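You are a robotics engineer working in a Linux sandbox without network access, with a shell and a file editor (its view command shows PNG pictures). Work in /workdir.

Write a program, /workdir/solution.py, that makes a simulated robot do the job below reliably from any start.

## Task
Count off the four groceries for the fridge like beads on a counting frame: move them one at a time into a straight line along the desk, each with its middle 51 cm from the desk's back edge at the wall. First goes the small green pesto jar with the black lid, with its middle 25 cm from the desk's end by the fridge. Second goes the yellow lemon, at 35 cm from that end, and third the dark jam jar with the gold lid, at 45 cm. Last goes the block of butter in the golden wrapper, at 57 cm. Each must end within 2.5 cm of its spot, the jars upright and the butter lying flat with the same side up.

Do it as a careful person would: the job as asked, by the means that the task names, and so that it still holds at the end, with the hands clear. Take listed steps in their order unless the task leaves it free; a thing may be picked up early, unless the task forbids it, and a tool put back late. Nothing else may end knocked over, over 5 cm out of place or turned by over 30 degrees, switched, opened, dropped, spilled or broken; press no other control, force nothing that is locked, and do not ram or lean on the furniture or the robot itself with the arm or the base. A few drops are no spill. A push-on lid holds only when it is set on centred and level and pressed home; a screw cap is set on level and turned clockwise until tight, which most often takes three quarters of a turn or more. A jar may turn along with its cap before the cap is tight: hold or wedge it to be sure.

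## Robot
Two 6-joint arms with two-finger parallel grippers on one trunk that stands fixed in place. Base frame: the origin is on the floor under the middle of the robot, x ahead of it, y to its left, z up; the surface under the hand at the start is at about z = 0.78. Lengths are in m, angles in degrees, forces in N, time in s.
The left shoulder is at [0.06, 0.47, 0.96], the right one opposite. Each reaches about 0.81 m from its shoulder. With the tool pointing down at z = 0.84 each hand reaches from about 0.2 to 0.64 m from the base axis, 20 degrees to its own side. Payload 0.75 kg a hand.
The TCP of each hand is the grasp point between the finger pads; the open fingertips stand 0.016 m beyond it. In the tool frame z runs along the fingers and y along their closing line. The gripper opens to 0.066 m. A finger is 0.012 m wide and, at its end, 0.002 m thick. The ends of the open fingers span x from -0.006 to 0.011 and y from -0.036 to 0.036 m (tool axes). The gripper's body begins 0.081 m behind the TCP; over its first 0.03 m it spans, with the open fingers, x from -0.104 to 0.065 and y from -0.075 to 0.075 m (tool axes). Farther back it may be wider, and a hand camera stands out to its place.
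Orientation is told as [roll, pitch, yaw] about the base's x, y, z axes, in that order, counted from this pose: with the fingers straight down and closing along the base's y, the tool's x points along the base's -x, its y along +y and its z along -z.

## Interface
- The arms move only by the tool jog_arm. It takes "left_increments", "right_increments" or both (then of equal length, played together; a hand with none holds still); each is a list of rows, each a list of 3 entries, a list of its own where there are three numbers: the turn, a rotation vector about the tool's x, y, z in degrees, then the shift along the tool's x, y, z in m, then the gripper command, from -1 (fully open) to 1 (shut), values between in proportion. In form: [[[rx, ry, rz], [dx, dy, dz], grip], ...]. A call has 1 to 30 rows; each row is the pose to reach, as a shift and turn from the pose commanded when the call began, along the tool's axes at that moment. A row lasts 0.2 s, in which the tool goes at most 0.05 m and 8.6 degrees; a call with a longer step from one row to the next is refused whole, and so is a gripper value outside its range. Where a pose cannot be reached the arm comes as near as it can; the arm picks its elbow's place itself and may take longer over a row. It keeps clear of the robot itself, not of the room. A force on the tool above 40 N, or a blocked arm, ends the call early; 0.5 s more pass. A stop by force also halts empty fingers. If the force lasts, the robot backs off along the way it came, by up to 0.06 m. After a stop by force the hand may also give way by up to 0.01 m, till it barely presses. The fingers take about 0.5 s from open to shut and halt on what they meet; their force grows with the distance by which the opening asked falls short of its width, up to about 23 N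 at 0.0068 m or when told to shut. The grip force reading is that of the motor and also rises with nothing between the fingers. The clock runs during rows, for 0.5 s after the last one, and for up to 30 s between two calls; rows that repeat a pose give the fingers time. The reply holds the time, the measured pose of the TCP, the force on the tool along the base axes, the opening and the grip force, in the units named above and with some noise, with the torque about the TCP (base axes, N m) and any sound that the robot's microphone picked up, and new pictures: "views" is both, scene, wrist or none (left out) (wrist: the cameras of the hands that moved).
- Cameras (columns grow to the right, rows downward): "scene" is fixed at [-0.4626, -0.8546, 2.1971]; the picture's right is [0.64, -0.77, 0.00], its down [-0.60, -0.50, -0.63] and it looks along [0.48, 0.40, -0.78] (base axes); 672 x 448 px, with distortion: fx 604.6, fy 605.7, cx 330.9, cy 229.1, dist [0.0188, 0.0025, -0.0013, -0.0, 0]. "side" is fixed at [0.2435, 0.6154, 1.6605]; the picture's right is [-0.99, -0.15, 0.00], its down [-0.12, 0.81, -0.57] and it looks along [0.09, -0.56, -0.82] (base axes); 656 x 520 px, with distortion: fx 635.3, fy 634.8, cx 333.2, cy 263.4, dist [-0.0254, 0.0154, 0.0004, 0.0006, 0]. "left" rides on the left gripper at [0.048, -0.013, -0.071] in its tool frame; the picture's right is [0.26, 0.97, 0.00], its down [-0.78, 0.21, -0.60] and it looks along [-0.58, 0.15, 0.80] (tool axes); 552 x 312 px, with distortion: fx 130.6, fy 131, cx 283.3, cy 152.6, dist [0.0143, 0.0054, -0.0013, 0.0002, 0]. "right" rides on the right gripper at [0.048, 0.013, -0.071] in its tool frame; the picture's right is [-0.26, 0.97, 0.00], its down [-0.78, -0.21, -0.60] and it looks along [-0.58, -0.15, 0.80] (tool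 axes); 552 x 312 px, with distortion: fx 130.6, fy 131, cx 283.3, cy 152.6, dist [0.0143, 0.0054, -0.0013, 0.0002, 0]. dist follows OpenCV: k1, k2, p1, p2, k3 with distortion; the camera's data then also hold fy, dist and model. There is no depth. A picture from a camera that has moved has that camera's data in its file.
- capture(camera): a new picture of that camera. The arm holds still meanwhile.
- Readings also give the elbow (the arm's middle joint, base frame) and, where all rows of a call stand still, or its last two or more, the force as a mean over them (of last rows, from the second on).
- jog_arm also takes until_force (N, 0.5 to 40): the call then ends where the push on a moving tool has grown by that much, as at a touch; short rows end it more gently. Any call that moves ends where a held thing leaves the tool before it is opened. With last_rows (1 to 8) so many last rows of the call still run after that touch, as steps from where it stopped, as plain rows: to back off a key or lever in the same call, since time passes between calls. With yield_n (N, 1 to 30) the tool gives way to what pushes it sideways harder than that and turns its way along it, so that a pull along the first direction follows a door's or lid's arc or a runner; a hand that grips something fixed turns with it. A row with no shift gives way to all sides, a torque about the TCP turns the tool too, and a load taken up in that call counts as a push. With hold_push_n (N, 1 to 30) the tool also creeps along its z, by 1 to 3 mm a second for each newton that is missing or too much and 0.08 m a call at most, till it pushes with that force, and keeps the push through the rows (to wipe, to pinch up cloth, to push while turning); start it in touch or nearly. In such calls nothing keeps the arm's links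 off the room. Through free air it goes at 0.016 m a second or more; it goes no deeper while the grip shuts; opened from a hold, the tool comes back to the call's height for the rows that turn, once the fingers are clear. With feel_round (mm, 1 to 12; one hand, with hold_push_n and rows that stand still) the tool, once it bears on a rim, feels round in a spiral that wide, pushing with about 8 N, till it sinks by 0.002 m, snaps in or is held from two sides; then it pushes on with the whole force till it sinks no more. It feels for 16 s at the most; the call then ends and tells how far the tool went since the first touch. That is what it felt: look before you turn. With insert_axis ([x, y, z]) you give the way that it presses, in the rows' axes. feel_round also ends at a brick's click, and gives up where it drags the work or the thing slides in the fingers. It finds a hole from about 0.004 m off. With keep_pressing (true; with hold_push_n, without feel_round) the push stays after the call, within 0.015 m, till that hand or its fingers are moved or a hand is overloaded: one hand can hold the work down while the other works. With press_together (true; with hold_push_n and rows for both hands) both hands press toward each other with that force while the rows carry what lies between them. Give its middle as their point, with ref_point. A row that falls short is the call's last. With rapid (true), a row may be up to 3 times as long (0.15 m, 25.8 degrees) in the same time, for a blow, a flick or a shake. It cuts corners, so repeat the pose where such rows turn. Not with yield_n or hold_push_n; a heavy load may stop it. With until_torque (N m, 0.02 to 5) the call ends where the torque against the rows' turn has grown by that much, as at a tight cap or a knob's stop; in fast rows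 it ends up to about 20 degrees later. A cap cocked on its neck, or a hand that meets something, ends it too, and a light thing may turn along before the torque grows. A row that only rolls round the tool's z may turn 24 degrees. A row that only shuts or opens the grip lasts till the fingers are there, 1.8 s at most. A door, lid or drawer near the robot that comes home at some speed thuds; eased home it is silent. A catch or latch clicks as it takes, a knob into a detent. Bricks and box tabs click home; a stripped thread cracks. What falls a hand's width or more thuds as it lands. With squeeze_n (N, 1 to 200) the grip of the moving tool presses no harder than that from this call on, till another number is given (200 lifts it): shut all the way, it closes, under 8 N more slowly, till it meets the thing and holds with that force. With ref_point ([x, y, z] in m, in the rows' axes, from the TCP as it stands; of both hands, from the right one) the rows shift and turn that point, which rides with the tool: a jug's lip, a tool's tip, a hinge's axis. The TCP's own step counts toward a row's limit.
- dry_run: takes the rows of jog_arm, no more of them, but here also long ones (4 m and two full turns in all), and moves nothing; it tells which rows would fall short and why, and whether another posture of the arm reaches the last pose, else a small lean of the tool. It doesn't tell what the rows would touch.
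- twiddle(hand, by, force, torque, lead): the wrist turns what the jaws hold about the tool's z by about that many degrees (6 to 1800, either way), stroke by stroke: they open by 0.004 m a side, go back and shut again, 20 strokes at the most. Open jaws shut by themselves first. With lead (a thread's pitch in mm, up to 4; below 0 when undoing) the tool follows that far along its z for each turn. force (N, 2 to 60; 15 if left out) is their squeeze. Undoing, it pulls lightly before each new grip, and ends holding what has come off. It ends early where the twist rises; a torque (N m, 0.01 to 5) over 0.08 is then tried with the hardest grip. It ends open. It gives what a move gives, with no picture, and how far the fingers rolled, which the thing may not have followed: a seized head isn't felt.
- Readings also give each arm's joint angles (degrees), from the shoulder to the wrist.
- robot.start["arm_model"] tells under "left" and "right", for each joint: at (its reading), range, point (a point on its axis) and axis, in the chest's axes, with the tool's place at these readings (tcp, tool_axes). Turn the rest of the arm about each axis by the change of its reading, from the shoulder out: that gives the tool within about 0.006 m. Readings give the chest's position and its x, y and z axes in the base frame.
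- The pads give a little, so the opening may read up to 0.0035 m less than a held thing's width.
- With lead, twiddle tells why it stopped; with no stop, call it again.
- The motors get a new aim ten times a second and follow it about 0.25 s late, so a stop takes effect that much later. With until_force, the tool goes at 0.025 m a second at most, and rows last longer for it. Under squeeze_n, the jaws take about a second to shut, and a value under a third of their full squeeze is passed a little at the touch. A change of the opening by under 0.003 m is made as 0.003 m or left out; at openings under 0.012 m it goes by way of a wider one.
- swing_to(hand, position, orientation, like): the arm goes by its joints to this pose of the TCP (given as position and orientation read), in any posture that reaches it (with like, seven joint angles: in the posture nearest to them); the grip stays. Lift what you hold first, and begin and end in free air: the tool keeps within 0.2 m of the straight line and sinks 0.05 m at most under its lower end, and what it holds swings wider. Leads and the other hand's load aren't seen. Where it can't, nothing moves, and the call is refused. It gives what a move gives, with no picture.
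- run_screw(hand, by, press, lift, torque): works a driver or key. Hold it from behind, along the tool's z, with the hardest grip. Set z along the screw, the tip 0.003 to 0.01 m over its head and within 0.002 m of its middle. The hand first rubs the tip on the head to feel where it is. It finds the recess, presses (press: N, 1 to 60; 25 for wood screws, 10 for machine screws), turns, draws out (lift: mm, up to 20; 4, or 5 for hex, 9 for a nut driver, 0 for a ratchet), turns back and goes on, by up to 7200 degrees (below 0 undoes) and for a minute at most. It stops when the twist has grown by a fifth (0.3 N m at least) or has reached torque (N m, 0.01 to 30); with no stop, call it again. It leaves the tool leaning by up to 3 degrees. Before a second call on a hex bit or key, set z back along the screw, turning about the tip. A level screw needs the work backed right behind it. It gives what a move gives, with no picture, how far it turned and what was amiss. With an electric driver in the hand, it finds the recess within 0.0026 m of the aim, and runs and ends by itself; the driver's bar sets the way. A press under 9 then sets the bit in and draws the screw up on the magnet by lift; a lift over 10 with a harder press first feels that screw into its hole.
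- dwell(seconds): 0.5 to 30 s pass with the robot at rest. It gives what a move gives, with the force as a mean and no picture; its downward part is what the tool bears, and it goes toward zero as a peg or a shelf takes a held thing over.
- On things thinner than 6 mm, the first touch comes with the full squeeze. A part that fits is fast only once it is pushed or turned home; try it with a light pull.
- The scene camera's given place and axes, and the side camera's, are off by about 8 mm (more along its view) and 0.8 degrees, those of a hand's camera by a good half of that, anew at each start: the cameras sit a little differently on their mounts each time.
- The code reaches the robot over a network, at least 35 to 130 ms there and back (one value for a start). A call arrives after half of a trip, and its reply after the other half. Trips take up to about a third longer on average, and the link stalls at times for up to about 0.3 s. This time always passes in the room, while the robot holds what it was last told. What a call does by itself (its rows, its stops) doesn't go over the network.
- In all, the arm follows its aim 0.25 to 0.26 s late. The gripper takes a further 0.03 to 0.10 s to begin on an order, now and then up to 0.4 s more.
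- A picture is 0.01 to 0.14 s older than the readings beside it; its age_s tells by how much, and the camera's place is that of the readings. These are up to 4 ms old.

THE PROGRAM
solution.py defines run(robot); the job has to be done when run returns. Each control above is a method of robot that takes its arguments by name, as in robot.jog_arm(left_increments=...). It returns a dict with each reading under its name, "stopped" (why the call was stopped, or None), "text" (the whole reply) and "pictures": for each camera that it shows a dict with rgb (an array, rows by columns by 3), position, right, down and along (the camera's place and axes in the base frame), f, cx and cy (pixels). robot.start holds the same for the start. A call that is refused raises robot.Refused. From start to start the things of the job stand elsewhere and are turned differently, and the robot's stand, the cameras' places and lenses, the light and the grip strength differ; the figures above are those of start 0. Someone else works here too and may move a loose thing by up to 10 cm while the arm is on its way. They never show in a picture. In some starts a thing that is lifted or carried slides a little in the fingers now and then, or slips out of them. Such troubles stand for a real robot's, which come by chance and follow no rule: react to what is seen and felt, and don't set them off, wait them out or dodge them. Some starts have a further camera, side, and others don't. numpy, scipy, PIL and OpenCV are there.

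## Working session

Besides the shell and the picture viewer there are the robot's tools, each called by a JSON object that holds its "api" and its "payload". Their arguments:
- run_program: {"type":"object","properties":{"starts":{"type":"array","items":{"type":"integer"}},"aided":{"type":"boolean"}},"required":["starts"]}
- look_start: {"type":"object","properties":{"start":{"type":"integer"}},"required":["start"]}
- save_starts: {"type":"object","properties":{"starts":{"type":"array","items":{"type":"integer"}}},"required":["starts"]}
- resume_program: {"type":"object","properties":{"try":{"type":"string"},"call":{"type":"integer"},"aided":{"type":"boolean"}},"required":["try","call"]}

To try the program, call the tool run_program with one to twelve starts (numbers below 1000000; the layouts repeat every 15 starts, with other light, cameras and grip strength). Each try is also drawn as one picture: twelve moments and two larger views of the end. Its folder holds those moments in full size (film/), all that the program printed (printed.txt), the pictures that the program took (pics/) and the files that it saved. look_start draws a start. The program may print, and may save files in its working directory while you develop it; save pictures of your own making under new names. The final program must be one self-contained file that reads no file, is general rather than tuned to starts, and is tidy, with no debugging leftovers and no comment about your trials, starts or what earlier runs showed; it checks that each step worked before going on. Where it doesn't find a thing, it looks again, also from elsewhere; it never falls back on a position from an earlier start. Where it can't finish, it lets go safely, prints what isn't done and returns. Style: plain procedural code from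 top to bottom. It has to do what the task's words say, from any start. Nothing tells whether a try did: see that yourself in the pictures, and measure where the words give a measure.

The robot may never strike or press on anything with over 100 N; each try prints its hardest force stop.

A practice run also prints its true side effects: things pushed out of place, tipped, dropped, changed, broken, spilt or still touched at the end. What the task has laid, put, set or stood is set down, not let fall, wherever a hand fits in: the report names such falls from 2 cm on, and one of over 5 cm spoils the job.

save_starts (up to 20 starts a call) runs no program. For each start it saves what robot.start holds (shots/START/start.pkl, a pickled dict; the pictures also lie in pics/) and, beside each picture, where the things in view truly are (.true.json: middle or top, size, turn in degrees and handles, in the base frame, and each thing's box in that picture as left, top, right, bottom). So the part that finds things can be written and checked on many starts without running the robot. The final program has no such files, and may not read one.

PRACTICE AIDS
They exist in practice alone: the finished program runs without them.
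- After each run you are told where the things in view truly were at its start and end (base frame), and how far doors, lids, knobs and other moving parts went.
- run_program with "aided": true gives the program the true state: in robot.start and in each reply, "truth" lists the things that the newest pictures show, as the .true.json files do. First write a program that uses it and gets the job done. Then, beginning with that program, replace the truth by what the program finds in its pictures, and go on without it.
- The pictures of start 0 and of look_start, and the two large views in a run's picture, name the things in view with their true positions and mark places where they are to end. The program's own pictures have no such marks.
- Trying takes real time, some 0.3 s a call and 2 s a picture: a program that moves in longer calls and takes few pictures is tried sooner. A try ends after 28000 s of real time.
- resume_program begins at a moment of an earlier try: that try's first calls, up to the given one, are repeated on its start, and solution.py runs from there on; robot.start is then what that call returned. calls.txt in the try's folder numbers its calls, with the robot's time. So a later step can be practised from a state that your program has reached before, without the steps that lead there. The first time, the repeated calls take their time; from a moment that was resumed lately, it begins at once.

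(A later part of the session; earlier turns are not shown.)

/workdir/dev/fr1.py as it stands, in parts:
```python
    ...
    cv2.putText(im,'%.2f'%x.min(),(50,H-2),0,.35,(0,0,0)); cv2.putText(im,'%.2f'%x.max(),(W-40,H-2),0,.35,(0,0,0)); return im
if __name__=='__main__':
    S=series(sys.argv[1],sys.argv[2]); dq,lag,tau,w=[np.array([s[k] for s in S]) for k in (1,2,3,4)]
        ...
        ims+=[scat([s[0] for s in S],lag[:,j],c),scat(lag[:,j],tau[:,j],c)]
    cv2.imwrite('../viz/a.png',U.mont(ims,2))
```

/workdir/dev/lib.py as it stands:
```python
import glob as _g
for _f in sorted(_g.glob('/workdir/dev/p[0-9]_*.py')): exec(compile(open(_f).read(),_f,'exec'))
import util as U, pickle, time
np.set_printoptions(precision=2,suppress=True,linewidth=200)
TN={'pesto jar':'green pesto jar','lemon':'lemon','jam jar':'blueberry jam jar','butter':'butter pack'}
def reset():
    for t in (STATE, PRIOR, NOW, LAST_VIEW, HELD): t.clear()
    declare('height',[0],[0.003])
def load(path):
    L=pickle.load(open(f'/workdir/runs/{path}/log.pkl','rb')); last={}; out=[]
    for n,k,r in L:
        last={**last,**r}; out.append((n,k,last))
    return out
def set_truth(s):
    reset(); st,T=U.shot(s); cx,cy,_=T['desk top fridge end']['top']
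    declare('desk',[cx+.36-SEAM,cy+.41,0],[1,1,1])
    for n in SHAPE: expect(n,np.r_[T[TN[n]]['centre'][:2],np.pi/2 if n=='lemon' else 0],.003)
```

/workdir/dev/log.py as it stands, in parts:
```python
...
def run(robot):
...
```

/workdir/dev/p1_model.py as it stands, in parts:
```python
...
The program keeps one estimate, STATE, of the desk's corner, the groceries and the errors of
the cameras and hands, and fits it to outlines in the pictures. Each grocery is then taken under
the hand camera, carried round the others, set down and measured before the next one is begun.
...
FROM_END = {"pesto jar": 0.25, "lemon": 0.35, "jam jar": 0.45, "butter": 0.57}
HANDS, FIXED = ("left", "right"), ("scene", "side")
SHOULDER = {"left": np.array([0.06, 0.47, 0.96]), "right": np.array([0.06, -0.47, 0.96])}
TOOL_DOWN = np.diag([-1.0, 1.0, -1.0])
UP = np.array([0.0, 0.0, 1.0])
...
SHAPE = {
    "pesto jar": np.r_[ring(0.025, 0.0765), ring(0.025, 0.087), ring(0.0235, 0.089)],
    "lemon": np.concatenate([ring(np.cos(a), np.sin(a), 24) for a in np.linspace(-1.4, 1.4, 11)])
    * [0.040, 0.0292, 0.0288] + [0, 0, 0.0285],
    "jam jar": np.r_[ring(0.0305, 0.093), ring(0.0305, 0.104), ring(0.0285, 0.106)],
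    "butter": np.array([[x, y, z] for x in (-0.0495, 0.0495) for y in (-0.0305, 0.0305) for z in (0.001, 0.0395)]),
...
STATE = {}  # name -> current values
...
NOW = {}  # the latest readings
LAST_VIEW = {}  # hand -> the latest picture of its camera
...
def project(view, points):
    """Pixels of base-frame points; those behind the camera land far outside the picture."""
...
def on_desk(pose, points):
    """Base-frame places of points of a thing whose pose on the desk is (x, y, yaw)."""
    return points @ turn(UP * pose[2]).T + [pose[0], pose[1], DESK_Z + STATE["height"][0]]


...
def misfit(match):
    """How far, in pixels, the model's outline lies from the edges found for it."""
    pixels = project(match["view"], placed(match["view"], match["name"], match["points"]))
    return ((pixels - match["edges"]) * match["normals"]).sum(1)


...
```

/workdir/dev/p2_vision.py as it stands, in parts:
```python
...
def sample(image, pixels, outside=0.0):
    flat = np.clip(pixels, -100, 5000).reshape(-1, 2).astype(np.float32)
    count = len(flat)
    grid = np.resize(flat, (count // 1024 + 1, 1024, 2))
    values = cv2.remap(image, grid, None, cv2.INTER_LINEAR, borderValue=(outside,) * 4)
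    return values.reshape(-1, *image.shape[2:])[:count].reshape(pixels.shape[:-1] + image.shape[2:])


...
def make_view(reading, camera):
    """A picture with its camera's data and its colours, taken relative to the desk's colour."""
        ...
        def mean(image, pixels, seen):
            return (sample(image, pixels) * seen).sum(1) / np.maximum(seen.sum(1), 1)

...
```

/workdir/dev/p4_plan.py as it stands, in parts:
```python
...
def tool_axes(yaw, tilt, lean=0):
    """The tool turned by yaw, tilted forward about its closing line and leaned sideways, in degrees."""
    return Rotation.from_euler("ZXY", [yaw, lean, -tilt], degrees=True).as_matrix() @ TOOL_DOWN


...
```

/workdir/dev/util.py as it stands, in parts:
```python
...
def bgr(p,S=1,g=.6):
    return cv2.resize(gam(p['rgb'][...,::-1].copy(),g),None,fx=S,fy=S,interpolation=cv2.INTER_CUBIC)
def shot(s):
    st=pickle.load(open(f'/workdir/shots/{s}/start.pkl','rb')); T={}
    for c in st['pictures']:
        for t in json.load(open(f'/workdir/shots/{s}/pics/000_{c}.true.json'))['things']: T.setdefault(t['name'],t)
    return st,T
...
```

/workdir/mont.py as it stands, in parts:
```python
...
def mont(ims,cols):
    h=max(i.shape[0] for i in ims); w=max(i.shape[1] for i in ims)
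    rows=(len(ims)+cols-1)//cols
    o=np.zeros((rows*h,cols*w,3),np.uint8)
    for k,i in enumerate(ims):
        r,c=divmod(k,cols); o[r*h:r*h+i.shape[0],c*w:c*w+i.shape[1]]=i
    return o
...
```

View /workdir/viz/a.png

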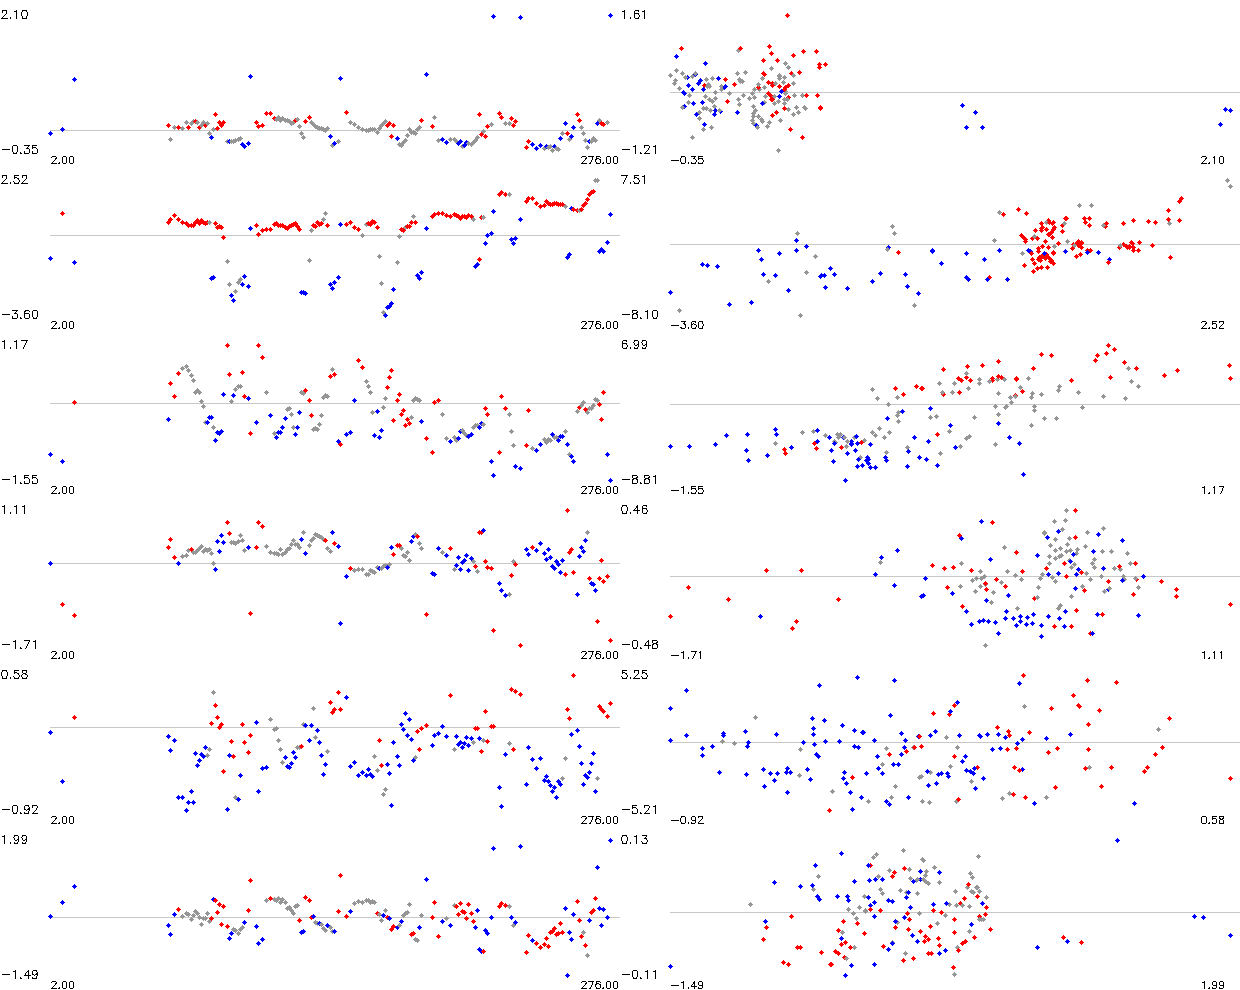

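```bash
cd /workdir; cut -c1-215 runs/006_start3/printed.txt | sed -e 's/  */ /g' -e 's/ w 66.0 f 0..//' -e 's/ pes\[.*//' | awk '/PLAN jam/{f=1} f' | grep -v '^ LOOK.*\[\]' | sed -n '1,128p' | cut -c1-150
```

```text
PLAN jam jar ('right', array([ 30., 0., -15.]), array([391.9, -76.5]), 15)
 [147] t162 r n17 cmd [ 224.7 459. -124.4] got [ 227.6 451.5 -132. ] at [ 517.3 -142.4 967.1] rot 51.9 F [-19.9 -15.5 -5.8] 
 LOOK ['right'] ['jam'] [ 0. -4.8 -0.8][-1.2 3.3 -1.8]
 [149] t163 r n3 cmd [ 12.5 10.2 -33.3] got [ 10.1 9.7 -33. ] at [ 527.4 -132.7 934.1] rot 1.7 F [-19.8 -13.9 -1.7] 
 LOOK ['right'] ['jam'] [ 0.4 -5.4 -1.1][-1.1 3.4 -1.9]
 [151] t164 r n2 cmd [ 5.2 3.5 -15.6] got [ 7.2 5.6 -13.8] at [ 534.6 -127.1 920.3] rot 0.7 F [-9.1 -6.4 2.9] 
 LOOK ['right'] ['jam'] [ 0.6 -5.7 -1.6][-1. 3.5 -1.9]
 [153] t166 r n2 cmd [-0.6 -0.9 -8.3] got [ 1.6 1.2 -4. ] at [ 536.2 -125.9 916.3] rot 0.0 F [4.4 4.5 6.6] 
 LOOK ['right'] ['jam'] [ 0.8 -5.8 -1.8][-1. 3.4 -1.9]
 [155] t167 r n2 cmd [-1.9 -1.9 -6.1] got [-2.7 -1.9 -9.9] at [ 533.5 -127.8 906.4] rot 0.0 F [7.2 6.5 6.3] 
 LOOK ['right'] ['jam'] [ 1.1 -6. -2.6][-0.8 3.4 -1.9]
== line_up ['right', 'jam jar'] True
 [157] t168 r n2 cmd [ 1.6 0.9 -3.7] got [ 0.7 0.6 -0.2] at [ 534.2 -127.2 906.2] rot 0.0 F [-0.6 0.8 5.3] 
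 [158] t169 r n2 cmd [ 0.9 0.5 -3.9] got [ 0.7 0.5 -4.1] at [ 534.9 -126.7 902.1] rot 0.0 F [1. 1. 5.1] 
 [159] t170 r n2 cmd [ 0.9 0.5 -3.9] got [ 0.6 -0.3 -5. ] at [ 535.5 -127. 897.1] rot 0.0 F [-4.4 -2.1 4.3] 
 [160] t171 r n2 cmd [ 1.7 1.1 -3.6] got [ 0.2 0.1 -4.8] at [ 535.7 -126.9 892.3] rot 0.0 F [-11.6 -7.4 2.7] 
 [161] t172 r n2 cmd [ 2.2 1.4 -3.4] got [ 1. 0.6 -6.6] at [ 536.7 -126.3 885.7] rot 0.0 F [-16.6 -11.8 1.8] 
== creep ['right'] -0.0026662249817828655
 [162] t174 r n5 cmd [0. 0. 0.] got [1. 1.1 0.4] at [ 537.7 -125.2 886.1] rot 0.0 F [-15.5 -11.7 1. ] w 60.1 f 31.6 
== take ['right', 'jam jar'] True
PATH 11 0.03
 [163] t175 r n2 cmd [ 1. 0.3 33. ] got [-0.8 -1.8 17. ] at [ 536.9 -127. 903.1] rot 0.4 F [-17.8 -13.2 -10.5] w 60.1 f 31.9 T[ 539. -137. 849.] tilt 
 [164] t176 r n2 cmd [ 1.8 2.1 16. ] got [0.7 0.6 3.9] at [ 537.6 -126.4 907. ] rot 1.5 F [ -9.6 -8. -13.5] w 60.1 f 31.8 T[ 539. -137. 853.] tilt 2
 [165] t177 r n2 cmd [ 1.1 1.5 12.1] got [0.7 0.6 1.1] at [ 538.3 -125.8 908.1] rot 1.4 F [ 3.5 2. -13.1] w 60.1 f 32.0 T[ 540. -136. 853.] tilt 2
 [166] t178 r n2 cmd [ 0.4 0.9 11. ] got [ 1.3 0.9 11. ] at [ 539.6 -124.9 919.1] rot 1.2 F [12.3 9.6 -9.7] w 60.1 f 31.8 T[ 542. -135. 864.] tilt 0
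 [167] t179 r n4 cmd [-57.9 30.1 0. ] got [-56.3 32.3 4.6] at [483.3 -92.6 923.7] rot 6.0 F [23. 20.8 -5.1] w 60.1 f 32.3 T[ 488. -104. 869.] tilt 1
 [168] t180 r n4 cmd [-41.7 7.9 -4.6] got [-40.5 8. -3.1] at [442.8 -84.6 920.6] rot 4.1 F [19.6 19.6 -5.7] w 60.1 f 32.1 T[448. -97. 866.] tilt 1
 [169] t182 r n4 cmd [-31.2 -0.1 -1.5] got [-32. 0.5 0.1] at [410.8 -84.1 920.7] rot 2.7 F [17.4 18.5 -5.9] w 60.1 f 32.5 T[416. -97. 866.] tilt 2
 [170] t183 r n3 cmd [-19.2 14.4 -1.6] got [-19.6 11.6 -1. ] at [391.2 -72.5 919.7] rot 2.3 F [10.9 13.7 -7.3] w 60.1 f 31.8 T[397. -85. 865.] tilt 1
 [172] t184 r n2 cmd [ 0.8 0.1 -17.2] got [ 1.4 3.8 -3.9] at [392.6 -68.7 915.8] rot 1.1 F [ 8.3 11.2 -1.5] w 60.1 f 31.6 T[399. -79. 861.] tilt 1
 [173] t185 r n2 cmd [ -0.6 -3.7 -13.3] got [-0.4 -2. -2.2] at [392.2 -70.7 913.6] rot 1.5 F [1.4 4.3 0.5] w 60.1 f 32.1 T[398. -81. 859.] tilt 1
 [174] t186 r n2 cmd [ -0.2 -1.7 -11.1] got [ -0.7 -1.6 -10. ] at [391.5 -72.3 903.6] rot 1.2 F [1.7 2.8 2.1] w 60.1 f 31.9 T[397. -83. 849.] tilt 0
== carry ['right', 'jam jar'] True
 [175] t187 r n2 cmd [ 0. 0. -4.] got [ 0.2 0.2 -3.8] at [391.7 -72.1 899.8] rot 0.0 F [1.4 3.3 2.5] w 60.1 f 31.9 T[397. -83. 845.] tilt 0
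 [176] t188 r n2 cmd [-0.1 -0.1 -4. ] got [-0.4 -1.1 -4.4] at [391.3 -73.2 895.4] rot 0.0 F [2.1 4.7 2.2] w 60.1 f 31.8 T[397. -84. 841.] tilt 0
 [177] t189 r n2 cmd [ 0.1 0.6 -4. ] got [ 0.8 -0.1 -3.4] at [392.1 -73.3 892. ] rot 0.0 F [2.3 2.8 3.6] w 60.1 f 32.1 T[398. -85. 837.] tilt 0
 [178] t190 r n2 cmd [-0.3 0.6 -4. ] got [ 0.1 0.4 -4.1] at [392.2 -72.9 887.9] rot 0.0 F [1.7 3. 1.7] w 60.1 f 32.1 T[398. -84. 833.] tilt 0
 [179] t191 r n2 cmd [-0.4 0.4 -4. ] got [ 0.2 0.2 -2. ] at [392.4 -72.7 885.9] rot 0.0 F [-4.8 -5.7 3.2] w 60.1 f 32.6 T[398. -84. 832.] tilt 0
 [180] t192 r n2 cmd [-0.5 0.3 -4. ] got [0.6 1.2 0.4] at [393. -71.5 886.3] rot 0.0 F [1. 0.6 9.9] w 60.1 f 31.5 T[398. -84. 832.] tilt 1
== creep ['right'] 0.017778343168990962
 [181] t194 r n4 cmd [0. 0. 0.] got [ 0. 0.1 -2.3] at [393. -71.4 884. ] rot 0.0 F [-1.6 -1.5 5.8] 
 [182] t195 r n2 cmd [-5.8 -5.7 28.9] got [-6.4 -7.6 7.9] at [386.6 -79. 891.9] rot 0.0 F [ 4.3 4.8 -8.4] 
 [183] t196 r n2 cmd [ 0.6 1.9 21. ] got [ 0.1 1. 19.3] at [386.7 -78. 911.2] rot 2.1 F [ 2.6 3.2 -7.6] 
 [184] t197 r n3 cmd [-11.1 -10.4 59.5] got [-11.1 -12.2 59.6] at [375.6 -90.2 970.8] rot 0.4 F [ -0.1 -1.5 -11. ] 
== let_go ['right', 'jam jar'] None
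 [186] t201 r n17 cmd [ -76.2 -506.9 131. ] got [ -81.5 -507.6 128.4] at [ 294.1 -597.8 1099.2] rot 66.7 F [ -9.5 8.8 -11. ] 
 LOOK ['right', 'scene', 'side'] ['jam', 'lem', 'but', 'pes'] [ 1.7 -10. -3.6][-1.5 3. -1.8]
PLAN butter ('right', array([ 0.8, 0. , -20. ]), array([ 392.6, -196.5]), 30)
 [189] t205 r n12 cmd [ 98.6 316.3 -135.6] got [ 95.9 309.6 -140.7] at [ 390. -288.2 958.5] rot 28.1 F [-10.3 -8.2 -2.1] 
 [190] t206 r n3 cmd [ 2.7 6.7 -61.8] got [ 9.1 9.6 -54.8] at [ 399.1 -278.6 903.7] rot 1.3 F [1.8 2.3 7.3] 
 LOOK ['right'] ['but'] [ 2.7 -8. -1.4][-1.2 3.2 -1.8]
 [192] t207 r n3 cmd [ 1.2 -2.9 -36.7] got [ 0.9 -0.8 -35.9] at [ 400. -279.4 867.8] rot 1.3 F [2.2 3. 8.3] 
 LOOK ['right'] ['but'] [ 3.2 -8.7 -1.6][-1.4 2.9 -1.8]
 [194] t208 r n2 cmd [ 4.6 -0.9 -15.2] got [ 3.2 -1.8 -16.6] at [ 403.2 -281.2 851.2] rot 0.7 F [-1.2 1.2 6.9] 
 LOOK ['right'] ['but'] [ 3.5 -9. -1.3][-1.4 2.9 -1.8]
 [196] t210 r n2 cmd [ 4. 0.7 -5.9] got [ 0.5 -1.2 -9. ] at [ 403.7 -282.4 842.2] rot 0.0 F [-10.1 -4.4 4.7] 
 LOOK ['right'] ['but'] [ 3.6 -9.2 -0.9][-1.4 2.9 -1.8]
 [198] t211 r n2 cmd [3.8 1.9 1.9] got [4.7 2.6 2.1] at [ 408.4 -279.8 844.3] rot 0.0 F [-12.6 -8.1 0.7] 
 LOOK ['right'] ['but'] [ 3.7 -9.3 -1.1][-1.4 2.9 -1.8]
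== line_up ['right', 'butter'] True
 [200] t212 r n2 cmd [ 1. -0.3 -3.9] got [-0.1 -1.3 -3.7] at [ 408.3 -281.1 840.6] rot 0.0 F [-12.2 -6.1 3.8] 
 [201] t213 r n2 cmd [ 1.7 0.5 -3.6] got [ 1.5 0.7 -4.2] at [ 409.8 -280.4 836.4] rot 0.0 F [-10.9 -6.1 4.3] 
 [202] t214 r n2 cmd [ 1.7 0.1 -3.6] got [ 1.8 0.1 -3.7] at [ 411.6 -280.3 832.7] rot 0.0 F [-10.4 -6.2 5.5] 
 [203] t215 r n2 cmd [ 1.5 0. -3.7] got [ 2.1 0.5 -3.5] at [ 413.7 -279.8 829.2] rot 0.0 F [-11.2 -7.2 4.6] 
 [204] t216 r n2 cmd [ 1.1 -0.2 -3.9] got [ 1.1 0.3 -3.2] at [ 414.8 -279.5 826. ] rot 0.0 F [-9.9 -5.9 5.9] 
 [205] t217 r n2 cmd [ 1.1 -0.4 -3.9] got [ 1. -0.6 -4. ] at [ 415.8 -280.1 822. ] rot 0.0 F [-10.8 -6.1 5.1] 
 [206] t218 r n2 cmd [ 1.3 -0. -3.8] got [ 1.4 -0.5 -4.1] at [ 417.2 -280.6 817.9] rot 0.0 F [-10.3 -5.6 5.4] 
 [207] t219 r n2 cmd [ 1.4 0.3 -3.8] got [ 0.9 0.5 -3.5] at [ 418.1 -280.1 814.4] rot 0.0 F [-11.7 -6.8 6.8] 
 [208] t220 r n2 cmd [ 1.6 0. -3.7] got [ 2. 0.2 -3.7] at [ 420.1 -279.9 810.7] rot 0.0 F [-9.8 -5.6 5.6] 
== creep ['right'] 0.0009932737941035145
 [209] t222 r n5 cmd [0. 0. 0.] got [ 0.7 0.2 -0.1] at [ 420.8 -279.7 810.6] rot 0.0 F [-10. -3.9 5.9] w 61.2 f 4.2 
== take ['right', 'butter'] True
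PATH 6 0.03
 [210] t223 r n2 cmd [-0.6 -0.4 29.1] got [-4.3 -2.7 14.3] at [ 416.5 -282.4 824.9] rot 1.0 F [ 4.5 1.4 -13.3] w 61.2 f 3.5 T[ 419. -295. 814.] tilt 1
 [211] t224 r n2 cmd [ 3.7 2.3 14.8] got [ 3.9 2.2 15.2] at [ 420.4 -280.2 840.1] rot 1.9 F [ 9.2 4.9 -10.6] w 61.2 f 4.3 T[ 423. -293. 828.] tilt 1
 [212] t225 r n4 cmd [-31.1 60.3 -0.4] got [-28. 56.3 0.9] at [ 392.4 -223.9 841. ] rot 19.3 F [-1.5 -2.4 -0.2] w 61.2 f 3.5 T[ 400. -236. 800.] tilt 
 [213] t228 r n4 cmd [-3.1 37. -1.3] got [-2. 41.5 13.4] at [ 390.4 -182.4 854.4] rot 10.4 F [-1.7 -2. 0.5] w 33.5 f 0.0 stopped in row 4 (right hand)
== carry ['right', 'butter'] False
 [214] t229 r n4 cmd [0. 0. 0.] got [ 0.4 -0.1 0.1] at [ 390.8 -182.5 854.5] rot 0.0 F [-1.7 -2.8 0.2] 
 [215] t230 r n2 cmd [-9.5 -5.9 27.8] got [-9.6 -3.9 21.1] at [ 381.2 -186.4 875.6] rot 0.0 F [12.2 11.1 -6.5] 
 [216] t232 r n3 cmd [-19. -13.7 62.4] got [-19.2 -15.6 63.7] at [ 362. -202. 939.3] rot 0.7 F [11.9 9.5 -3.6] 
== let_go ['right', 'butter'] None
 [218] t233 r n2 cmd [-0. -0. 20.8] got [-3.4 -3.2 15.7] at [ 358.6 -205.2 955. ] rot 0.0 F [ 0.2 -0.5 -11.1] 
 [219] t236 r n14 cmd [ -58.8 -394.2 145.1] got [ -63.7 -392.1 143.9] at [ 294.9 -597.3 1098.9] rot 57.7 F [ -9.9 7. -11.5] 
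 LOOK ['right', 'scene', 'side'] ['jam', 'lem', 'but', 'pes'] [ 4.5 -8. -1.5][-1.9 3.6 -2.9]
PLAN butter ('right', array([ 20.2, 0. , -15. ]), array([ 392.6, -196.5]), 15)
 [222] t240 r n13 cmd [ 77.3 374.1 -137.4] got [ 78.1 366.1 -138.3] at [ 373. -231.2 960.6] rot 46.2 F [-10.8 -9.9 -2.5] 
 [223] t241 r n3 cmd [ -0.8 8. -63.6] got [ 4.6 12.5 -56.4] at [ 377.6 -218.7 904.2] rot 1.1 F [2.3 2.2 7.6] 
 LOOK ['right'] ['but'] [ 3.7 -8.1 -0.7][-1.4 3.4 -2.7]
 [225] t242 r n3 cmd [ 2.5 -0.6 -36.7] got [ 2.4 0.6 -38.1] at [ 380. -218.1 866.1] rot 1.5 F [2.7 3.1 7.3] 
== line_up ['right', 'butter'] False
 [227] t244 r n4 cmd [0. 0. 0.] got [-0.3 -0.3 -0.5] at [ 379.7 -218.4 865.6] rot 0.0 F [2.3 1.2 6.7] 
 [228] t245 r n2 cmd [-7.4 -2.9 28.9] got [-8.8 -5.2 13.8] at [ 370.9 -223.6 879.4] rot 0.0 F [ 8.4 5.1 -7.5] 
 [229] t246 r n2 cmd [ 1.4 2.3 15.1] got [-1.7 -0.4 11.6] at [ 369.2 -224. 891. ] rot 1.7 F [ -0.3 -1.2 -10.5] 
 [230] t247 r n3 cmd [-11.7 -3. 61.4] got [-12. -3.5 60.4] at [ 357.2 -227.5 951.4] rot 1.2 F [ -0.2 -0.8 -11.5] 
== let_go ['right', 'butter'] None
 [232] t250 r n13 cmd [ -60.1 -366.1 149.2] got [ -62. -364.5 149.3] at [ 295.2 -592. 1100.7] rot 44.2 F [ -8.9 7.7 -10.8] 
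 LOOK ['right', 'scene', 'side'] ['jam', 'lem', 'but', 'pes'] [ 4.4 -4.7 2.6][-1. 4. -2.3]
PLAN butter ('right', array([ 21.9, 0. , -20. ]), array([ 392.6, -196.5]), 15)
 [235] t254 r n13 cmd [ 10.4 388.1 -143.3] got [ 8.7 380.9 -146. ] at [ 303.9 -211.1 954.7] rot 46.3 F [ -7. -10.6 -0.5] 
 [236] t255 r n3 cmd [ 1.7 7.2 -64.1] got [ 5.4 12.4 -58.1] at [ 309.3 -198.7 896.6] rot 1.5 F [2.1 2.5 7.6] 
 LOOK ['right'] ['but'] [ 4.5 -6.4 -0.7][-1.9 2.4 -2.2]
 [238] t256 r n2 cmd [ 3.5 8.3 -32.1] got [ 0.2 3.9 -36.2] at [ 309.5 -194.8 860.4] rot 2.4 F [-7.5 -7. 3.8] 
 LOOK ['right'] ['but'] [ 4.7 -7.4 -1.3][-2.2 2.2 -2.1]
 [240] t258 r n2 cmd [ 8.2 5.9 -10.3] got [ 7.1 5.5 -11.8] at [ 316.6 -189.3 848.6] rot 1.2 F [ -8.2 -11.2 3.7] 
 LOOK ['right'] ['but'] [ 5. -8. -1.2][-2.2 2.2 -2.1]
 [242] t259 r n2 cmd [ 2.6 1. -4.6] got [ 3.5 1.6 -4.7] at [ 320.1 -187.7 843.9] rot 0.0 F [-8.5 -9. 4.2] 
 LOOK ['right'] ['but'] [ 5.1 -8.4 -1.1][-2.2 2.2 -2.1]
== line_up ['right', 'butter'] True
 [244] t260 r n2 cmd [ 0.7 0.5 -3.9] got [ 0.5 0.7 -3.4] at [ 320.6 -187. 840.5] rot 0.0 F [-7.4 -9.1 5.1] 
 [245] t261 r n2 cmd [ 1.1 0.3 -3.8] got [ 1.1 0.4 -2.9] at [ 321.7 -186.6 837.6] rot 0.0 F [-8.1 -8. 5.4] 
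 [246] t262 r n2 cmd [ 1. 0.4 -3.9] got [ 1.3 0.4 -4.1] at [ 323. -186.2 833.5] rot 0.0 F [-7.9 -8.2 5.3] 
 [247] t263 r n2 cmd [ 1.1 0.5 -3.8] got [ 0.9 0.2 -4.1] at [ 323.9 -186. 829.4] rot 0.0 F [-8.4 -9.6 4.7] 
 [248] t264 r n2 cmd [ 1.3 0.7 -3.7] got [ 1.2 1.5 -3.3] at [ 325.1 -184.5 826.1] rot 0.0 F [-8.4 -9.7 4.6] 
 [249] t265 r n2 cmd [ 1.3 0.1 -3.8] got [ 1.4 -0.3 -3.8] at [ 326.5 -184.8 822.3] rot 0.0 F [-8.4 -8.3 5.6] 
 [250] t266 r n2 cmd [ 1.2 0.6 -3.8] got [ 1.2 0.5 -3.6] at [ 327.7 -184.3 818.7] rot 0.0 F [-8.2 -8.9 4.8] 
 [251] t267 r n2 cmd [ 1.2 0.6 -3.8] got [ 0.9 0.8 -4.2] at [ 328.6 -183.5 814.5] rot 0.0 F [-9.1 -9.9 5.5] 
 [252] t268 r n2 cmd [ 1.5 0.4 -3.7] got [ 2.6 0. -3.5] at [ 331.2 -183.5 811. ] rot 0.0 F [-8.7 -9.6 5.1] 
 [253] t269 r n2 cmd [-0.2 0.4 -1.1] got [ 0.5 0.1 -1. ] at [ 331.7 -183.4 810. ] rot 0.0 F [ -8. -10.9 5.8] 
== creep ['right'] -6.724981539551218e-05
 [254] t271 r n5 cmd [0. 0. 0.] got [1.1 0.4 0.1] at [ 332.8 -183. 810.1] rot 0.0 F [-7.1 -6.9 4.4] w 61.3 f 3.7 
== take ['right', 'butter'] True
PATH 5 0.03
 [255] t272 r n2 cmd [-2.2 0. 29.7] got [-5.7 -3.8 13.4] at [ 327.1 -186.8 823.5] rot 0.5 F [ 2. -1.3 -13.1] w 60.8 f 5.3 T[ 331. -203. 813.] tilt 2
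 [256] t273 r n2 cmd [ 3.5 3.8 16.3] got [ 1. 3.5 15.6] at [ 328.1 -183.3 839.1] rot 1.9 F [ -1.7 -1.2 -15. ] w 61.0 f 5.9 T[ 332. -199. 828.] tilt 3
 [257] t275 r n4 cmd [ 39.7 -14.5 0.7] got [ 41.7 -11.6 14.9] at [ 369.8 -194.9 854. ] rot 8.5 F [-10.9 -10.2 0. ] w 61.0 f 5.5 T[ 371. -208. 842.] ti
 [258] t276 r n3 cmd [ 18. 7.1 -14.2] got [ 19.4 8. -13.5] at [ 389.2 -186.9 840.5] rot 5.5 F [-13.2 -10.8 -1.1] w 61.0 f 5.0 T[ 390. -199. 829.] tilt
 [260] t277 r n2 cmd [ -0.1 -2.8 -16.1] got [ 4.4 -0.7 -12. ] at [ 393.6 -187.6 828.5] rot 1.9 F [4.2 1.2 4.8] w 61.0 f 6.1 T[ 395. -202. 817.] tilt 4
```

```bash
cd /workdir/dev; cat > rp.py <<'E'
import lib
from lib import *
class Stop(Exception): pass
class Fake:
    Refused=KeyError
    def __init__(s,path,stop):
        s.L=pickle.load(open(f'/workdir/runs/{path}/log.pkl','rb')); s.start=s.L[0][2]; s.i=0; s.stop=stop
    def __getattr__(s,n):
        def f(**k):
            s.i+=1
            if s.i>s.stop or s.i>=len(s.L) or s.L[s.i][0]!=n: raise Stop((s.i,n))
            return s.L[s.i][2]
        return f
LAST={}
_adj=lib.adjust
def adjust(ms,free):
    out=_adj(ms,free); LAST['all']=ms; LAST['kept']=out; LAST['state']=dict(STATE); return out
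lib.adjust=adjust
def replay(path,stop):
    f=Fake(path,stop)
    try: lib.run(f)
    except Stop as e: print('stopped',e)
    return f
def show(v,ms,S=2):
    im=U.bgr(v['reading']['pictures'][v['camera']],S); im[cv2.resize(v['free'],None,fx=S,fy=S)<.5]//=2
    for m in ms:
        if m['view']['reading'] is v['reading'] and m['view']['camera']==v['camera']:
            for e,r in zip(m['edges'],misfit(m)): cv2.circle(im,tuple(((e+.5)*S).astype(int)),1,(0,255,0) if abs(r)<1 else (0,0,255),-1)
    return im
if __name__=='__main__':
    import sys; ims=[]
    for stop in map(int,sys.argv[2:]):
        f=replay(sys.argv[1],stop); c=f.L[stop][1].get('camera')
        v=LAST_VIEW[c] if c in HANDS else make_view({**NOW,**f.L[stop][2]},c)
        print([(m['name'],m.get('axis'),len(m['points']),m['seen'],round(m['score'],2),np.median(misfit(m)).round(2),any(m is k for k in LAST['kept'])) for m in LAST['all'] if m['name'] in STATE])
        ims.append(show(v,[m for m in LAST['all'] if m['name'] in STATE],2 if len(sys.argv)<5 else 1))
    cv2.imwrite('../viz/a.png',U.mont(ims,1 if len(ims)<3 else 2))
E
python rp.py 006_start3 62 88; python -c "
from lib import *
L=load('006_start3'); print(L[213][2]['stopped']); print(L[213][2]['text'][:300]); print(L[212][2]['text'][:200])"
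```

```text
stopped (63, 'jog_arm')
[('desk', 0, 15, np.int64(17), np.float64(0.43), np.float64(0.04), True), ('desk', 1, 49, np.int64(49), np.float64(0.73), np.float64(-0.02), True), ('lemon', None, 60, np.int64(60), 0.98, np.float64(-0.04), True), ('pesto jar', None, 60, np.int64(60), 0.75, np.float64(0.11), True)]
stopped (89, 'jog_arm')
[('desk', 1, 22, np.int64(24), np.float64(0.78), np.float64(0.01), True)]
stopped in row 4 (right hand): the held thing left the tool; the commanded pose is now the measured one
t: 227.7
left_position: [0.3001, 0.4245, 1.1051]
left_orientation: [-0.3, -1.4, -11.0]
left_wrist_force: [0.0, 1.1, -0.3]
left_ft_torque: [0.0, 0.01, -0.01]
left_grip_width: 0.0658
left_finger_force: 0.1
left_joint angles: [10.4, -22.0, 0.0, 103.5, 0.3, 97.2, -0.6]
left_elbow: [0.0039, 0.48, 1.261]

t: 225.2
left_position: [0.3001, 0.4245, 1.1051]
left_orientation: [-0.3, -1.4, -11.0]
left_wrist_force: [1.0, -0.8, 0.5]
left_ft_torque: [-0.01, -0.03, 0.02]
left_grip_width: 0.0658
left_finger_force
```

View /workdir/viz/a.png

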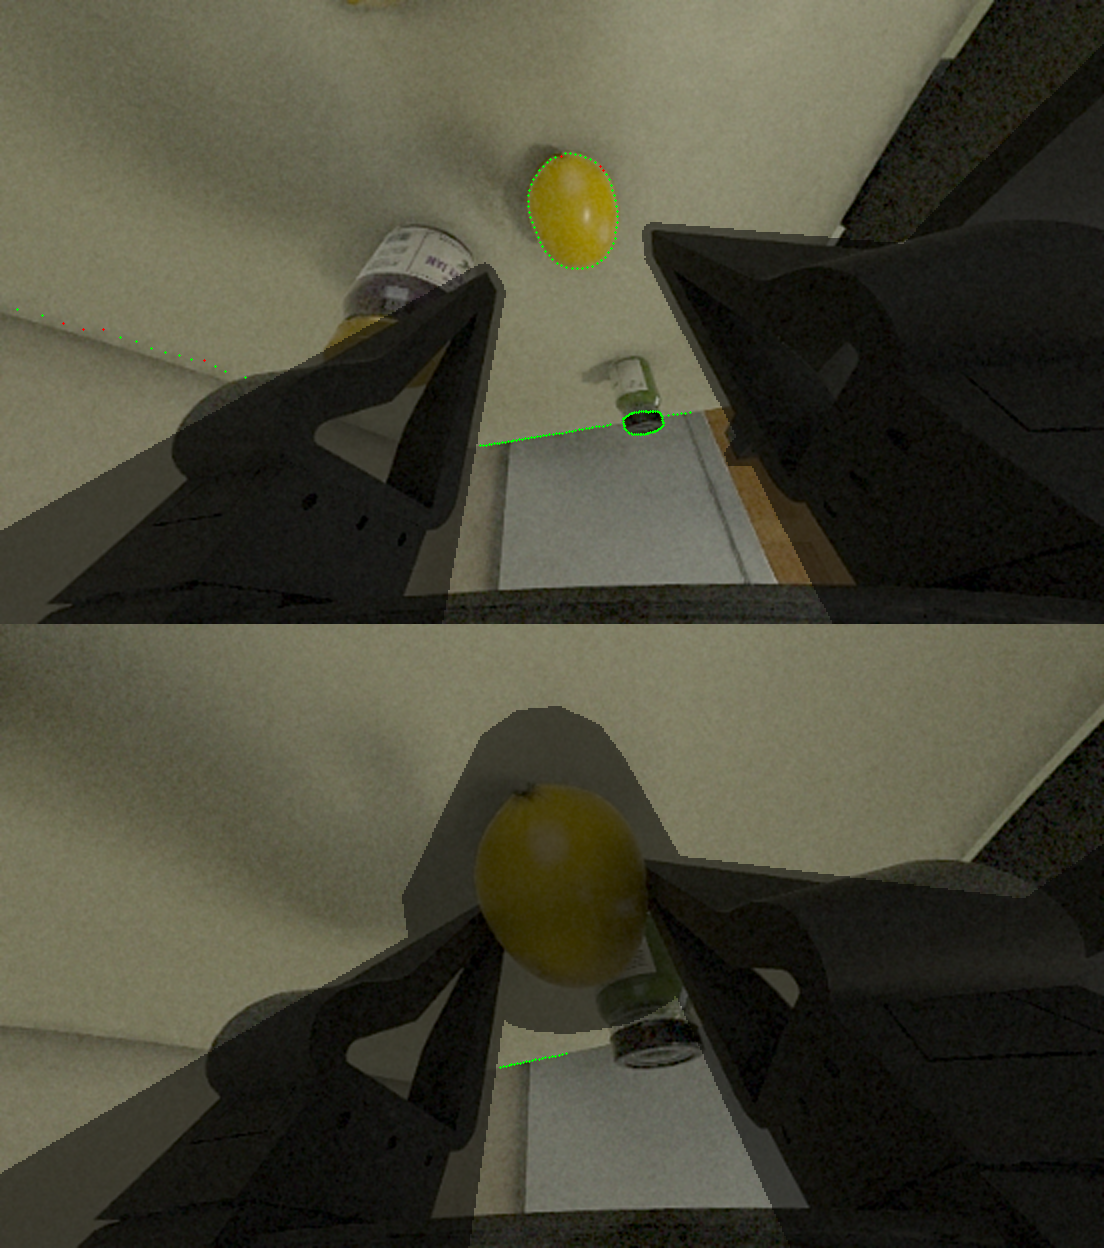

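```bash
cd /workdir/dev; cat > vis.py <<'E'
from lib import *
def fake(st,posts):
    r=dict(st)
    for h,(x,y,z,yaw,tilt) in posts.items():
        R=tool_axes(yaw,tilt); p=np.array([x,y,z]); w=p-.2*R[:,2]-SHOULDER[h]; d=np.linalg.norm(w); u=w/d
        n=UP-u*u[2]; n/=np.linalg.norm(n); r[h+'_elbow']=SHOULDER[h]+w/2+n*np.sqrt(.303**2-d*d/4)
        r[h+'_position']=p; r[h+'_orientation']=Rotation.from_matrix(R@TOOL_DOWN).as_euler('xyz',degrees=True)
    return r
S=[U.shot(s) for s in range(0,40)]
print(np.array([st['pictures']['scene']['position'] for st,T in S]).std(0), sum('side' in st['pictures'] for st,T in S))
for L,R in [((0.30, 0.42, 1.10, -10, 0),(0.30, -0.60, 1.10, -20, 0)),((0.30, 0.42, 1.10, -10, 0),(0.24, -0.72, 1.05, -50, 0)),((0.30, 0.42, 1.10, -10, 0),(0.2, -0.75, 1.0, -60, 0)),((0.30, 0.42, 1.10, -10, 0),(0.28, -0.68, 1.0, -45, 0)),((0.30, 0.42, 1.10, -10, 0),(0.30, -0.75, 0.98, -45, 0)),((0.30, 0.42, 1.10, -10, 0),(0.34, -0.66, 0.98, -35, 0)),((0.30, 0.5, 1.0, 0, 0),(0.26, -0.62, 1.0, -35, 0))]:
    out={'scene':[],'side':[]}
    for s,(st,T) in enumerate(S):
        r=fake(st,{'left':L,'right':R})
        for c in out:
            if c not in st['pictures']: continue
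            reset(); v=make_view(r,c); cx,cy,_=T['desk top fridge end']['top']
            g=[(cx-.15,cy+.41-FROM_END[n],0) for n in SHAPE]+[(*T[TN[n]]['centre'][:2],0) for n in SHAPE]
            out[c].append([sample(v['free'],project(v,on_desk(p,SHAPE[n]))).mean()>.7 for p,n in zip(g,list(SHAPE)*2)])
    print(L,R,np.mean(out['scene'],0),np.mean(out['side'],0))
E
python vis.py; python - <<'E'
import sys; sys.path.insert(0,'/workdir/dev')
from lib import *
allT={}
for s in range(40):
    st,T=U.shot(s); cx,cy,_=T['desk top fridge end']['top']
    for n,t in T.items():
        if 'centre' in t and n not in TN.values() and n!='lid': allT.setdefault(n,[]).append(t['centre'])
for n,c in allT.items(): print(n,np.min(c,0),np.max(c,0))
E
```

```text
[0.42 0.55 0.19] 40
(0.3, 0.42, 1.1, -10, 0) (0.3, -0.6, 1.1, -20, 0) [0.88 0.9  0.9  0.85 0.88 0.9  0.85 0.82] [0.95 0.97 1.   1.   0.93 1.   1.   1.  ]
(0.3, 0.42, 1.1, -10, 0) (0.24, -0.72, 1.05, -50, 0) [0.93 0.93 0.93 0.9  0.93 0.9  0.93 0.85] [0.95 0.97 1.   1.   0.93 1.   1.   1.  ]
(0.3, 0.42, 1.1, -10, 0) (0.2, -0.75, 1.0, -60, 0) [0.95 0.93 0.93 0.9  0.93 0.93 0.97 0.9 ] [0.95 0.97 1.   1.   0.93 1.   1.   1.  ]
(0.3, 0.42, 1.1, -10, 0) (0.28, -0.68, 1.0, -45, 0) [0.93 0.93 0.93 0.88 0.93 0.9  0.93 0.82] [0.95 0.97 1.   1.   0.93 1.   1.   1.  ]
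(0.3, 0.42, 1.1, -10, 0) (0.3, -0.75, 0.98, -45, 0) [0.93 0.93 0.93 0.93 0.93 0.93 0.93 0.85] [0.95 0.97 1.   1.   0.93 1.   1.   1.  ]
(0.3, 0.42, 1.1, -10, 0) (0.34, -0.66, 0.98, -35, 0) [0.93 0.9  0.9  0.93 0.9  0.88 0.9  0.88] [0.95 0.97 1.   1.   0.93 1.   1.   1.  ]
(0.3, 0.5, 1.0, 0, 0) (0.26, -0.62, 1.0, -35, 0) [0.93 0.93 0.93 0.88 0.93 0.88 0.9  0.75] [1. 1. 1. 1. 1. 1. 1. 1.]
blue rag [ 0.59 -0.62  0.8 ] [ 0.64 -0.52  0.8 ]
wide desk drawer [ 0.4  -0.08  0.67] [0.45 0.02 0.67]
top desk drawer [ 0.41 -0.67  0.67] [ 0.46 -0.57  0.67]
```

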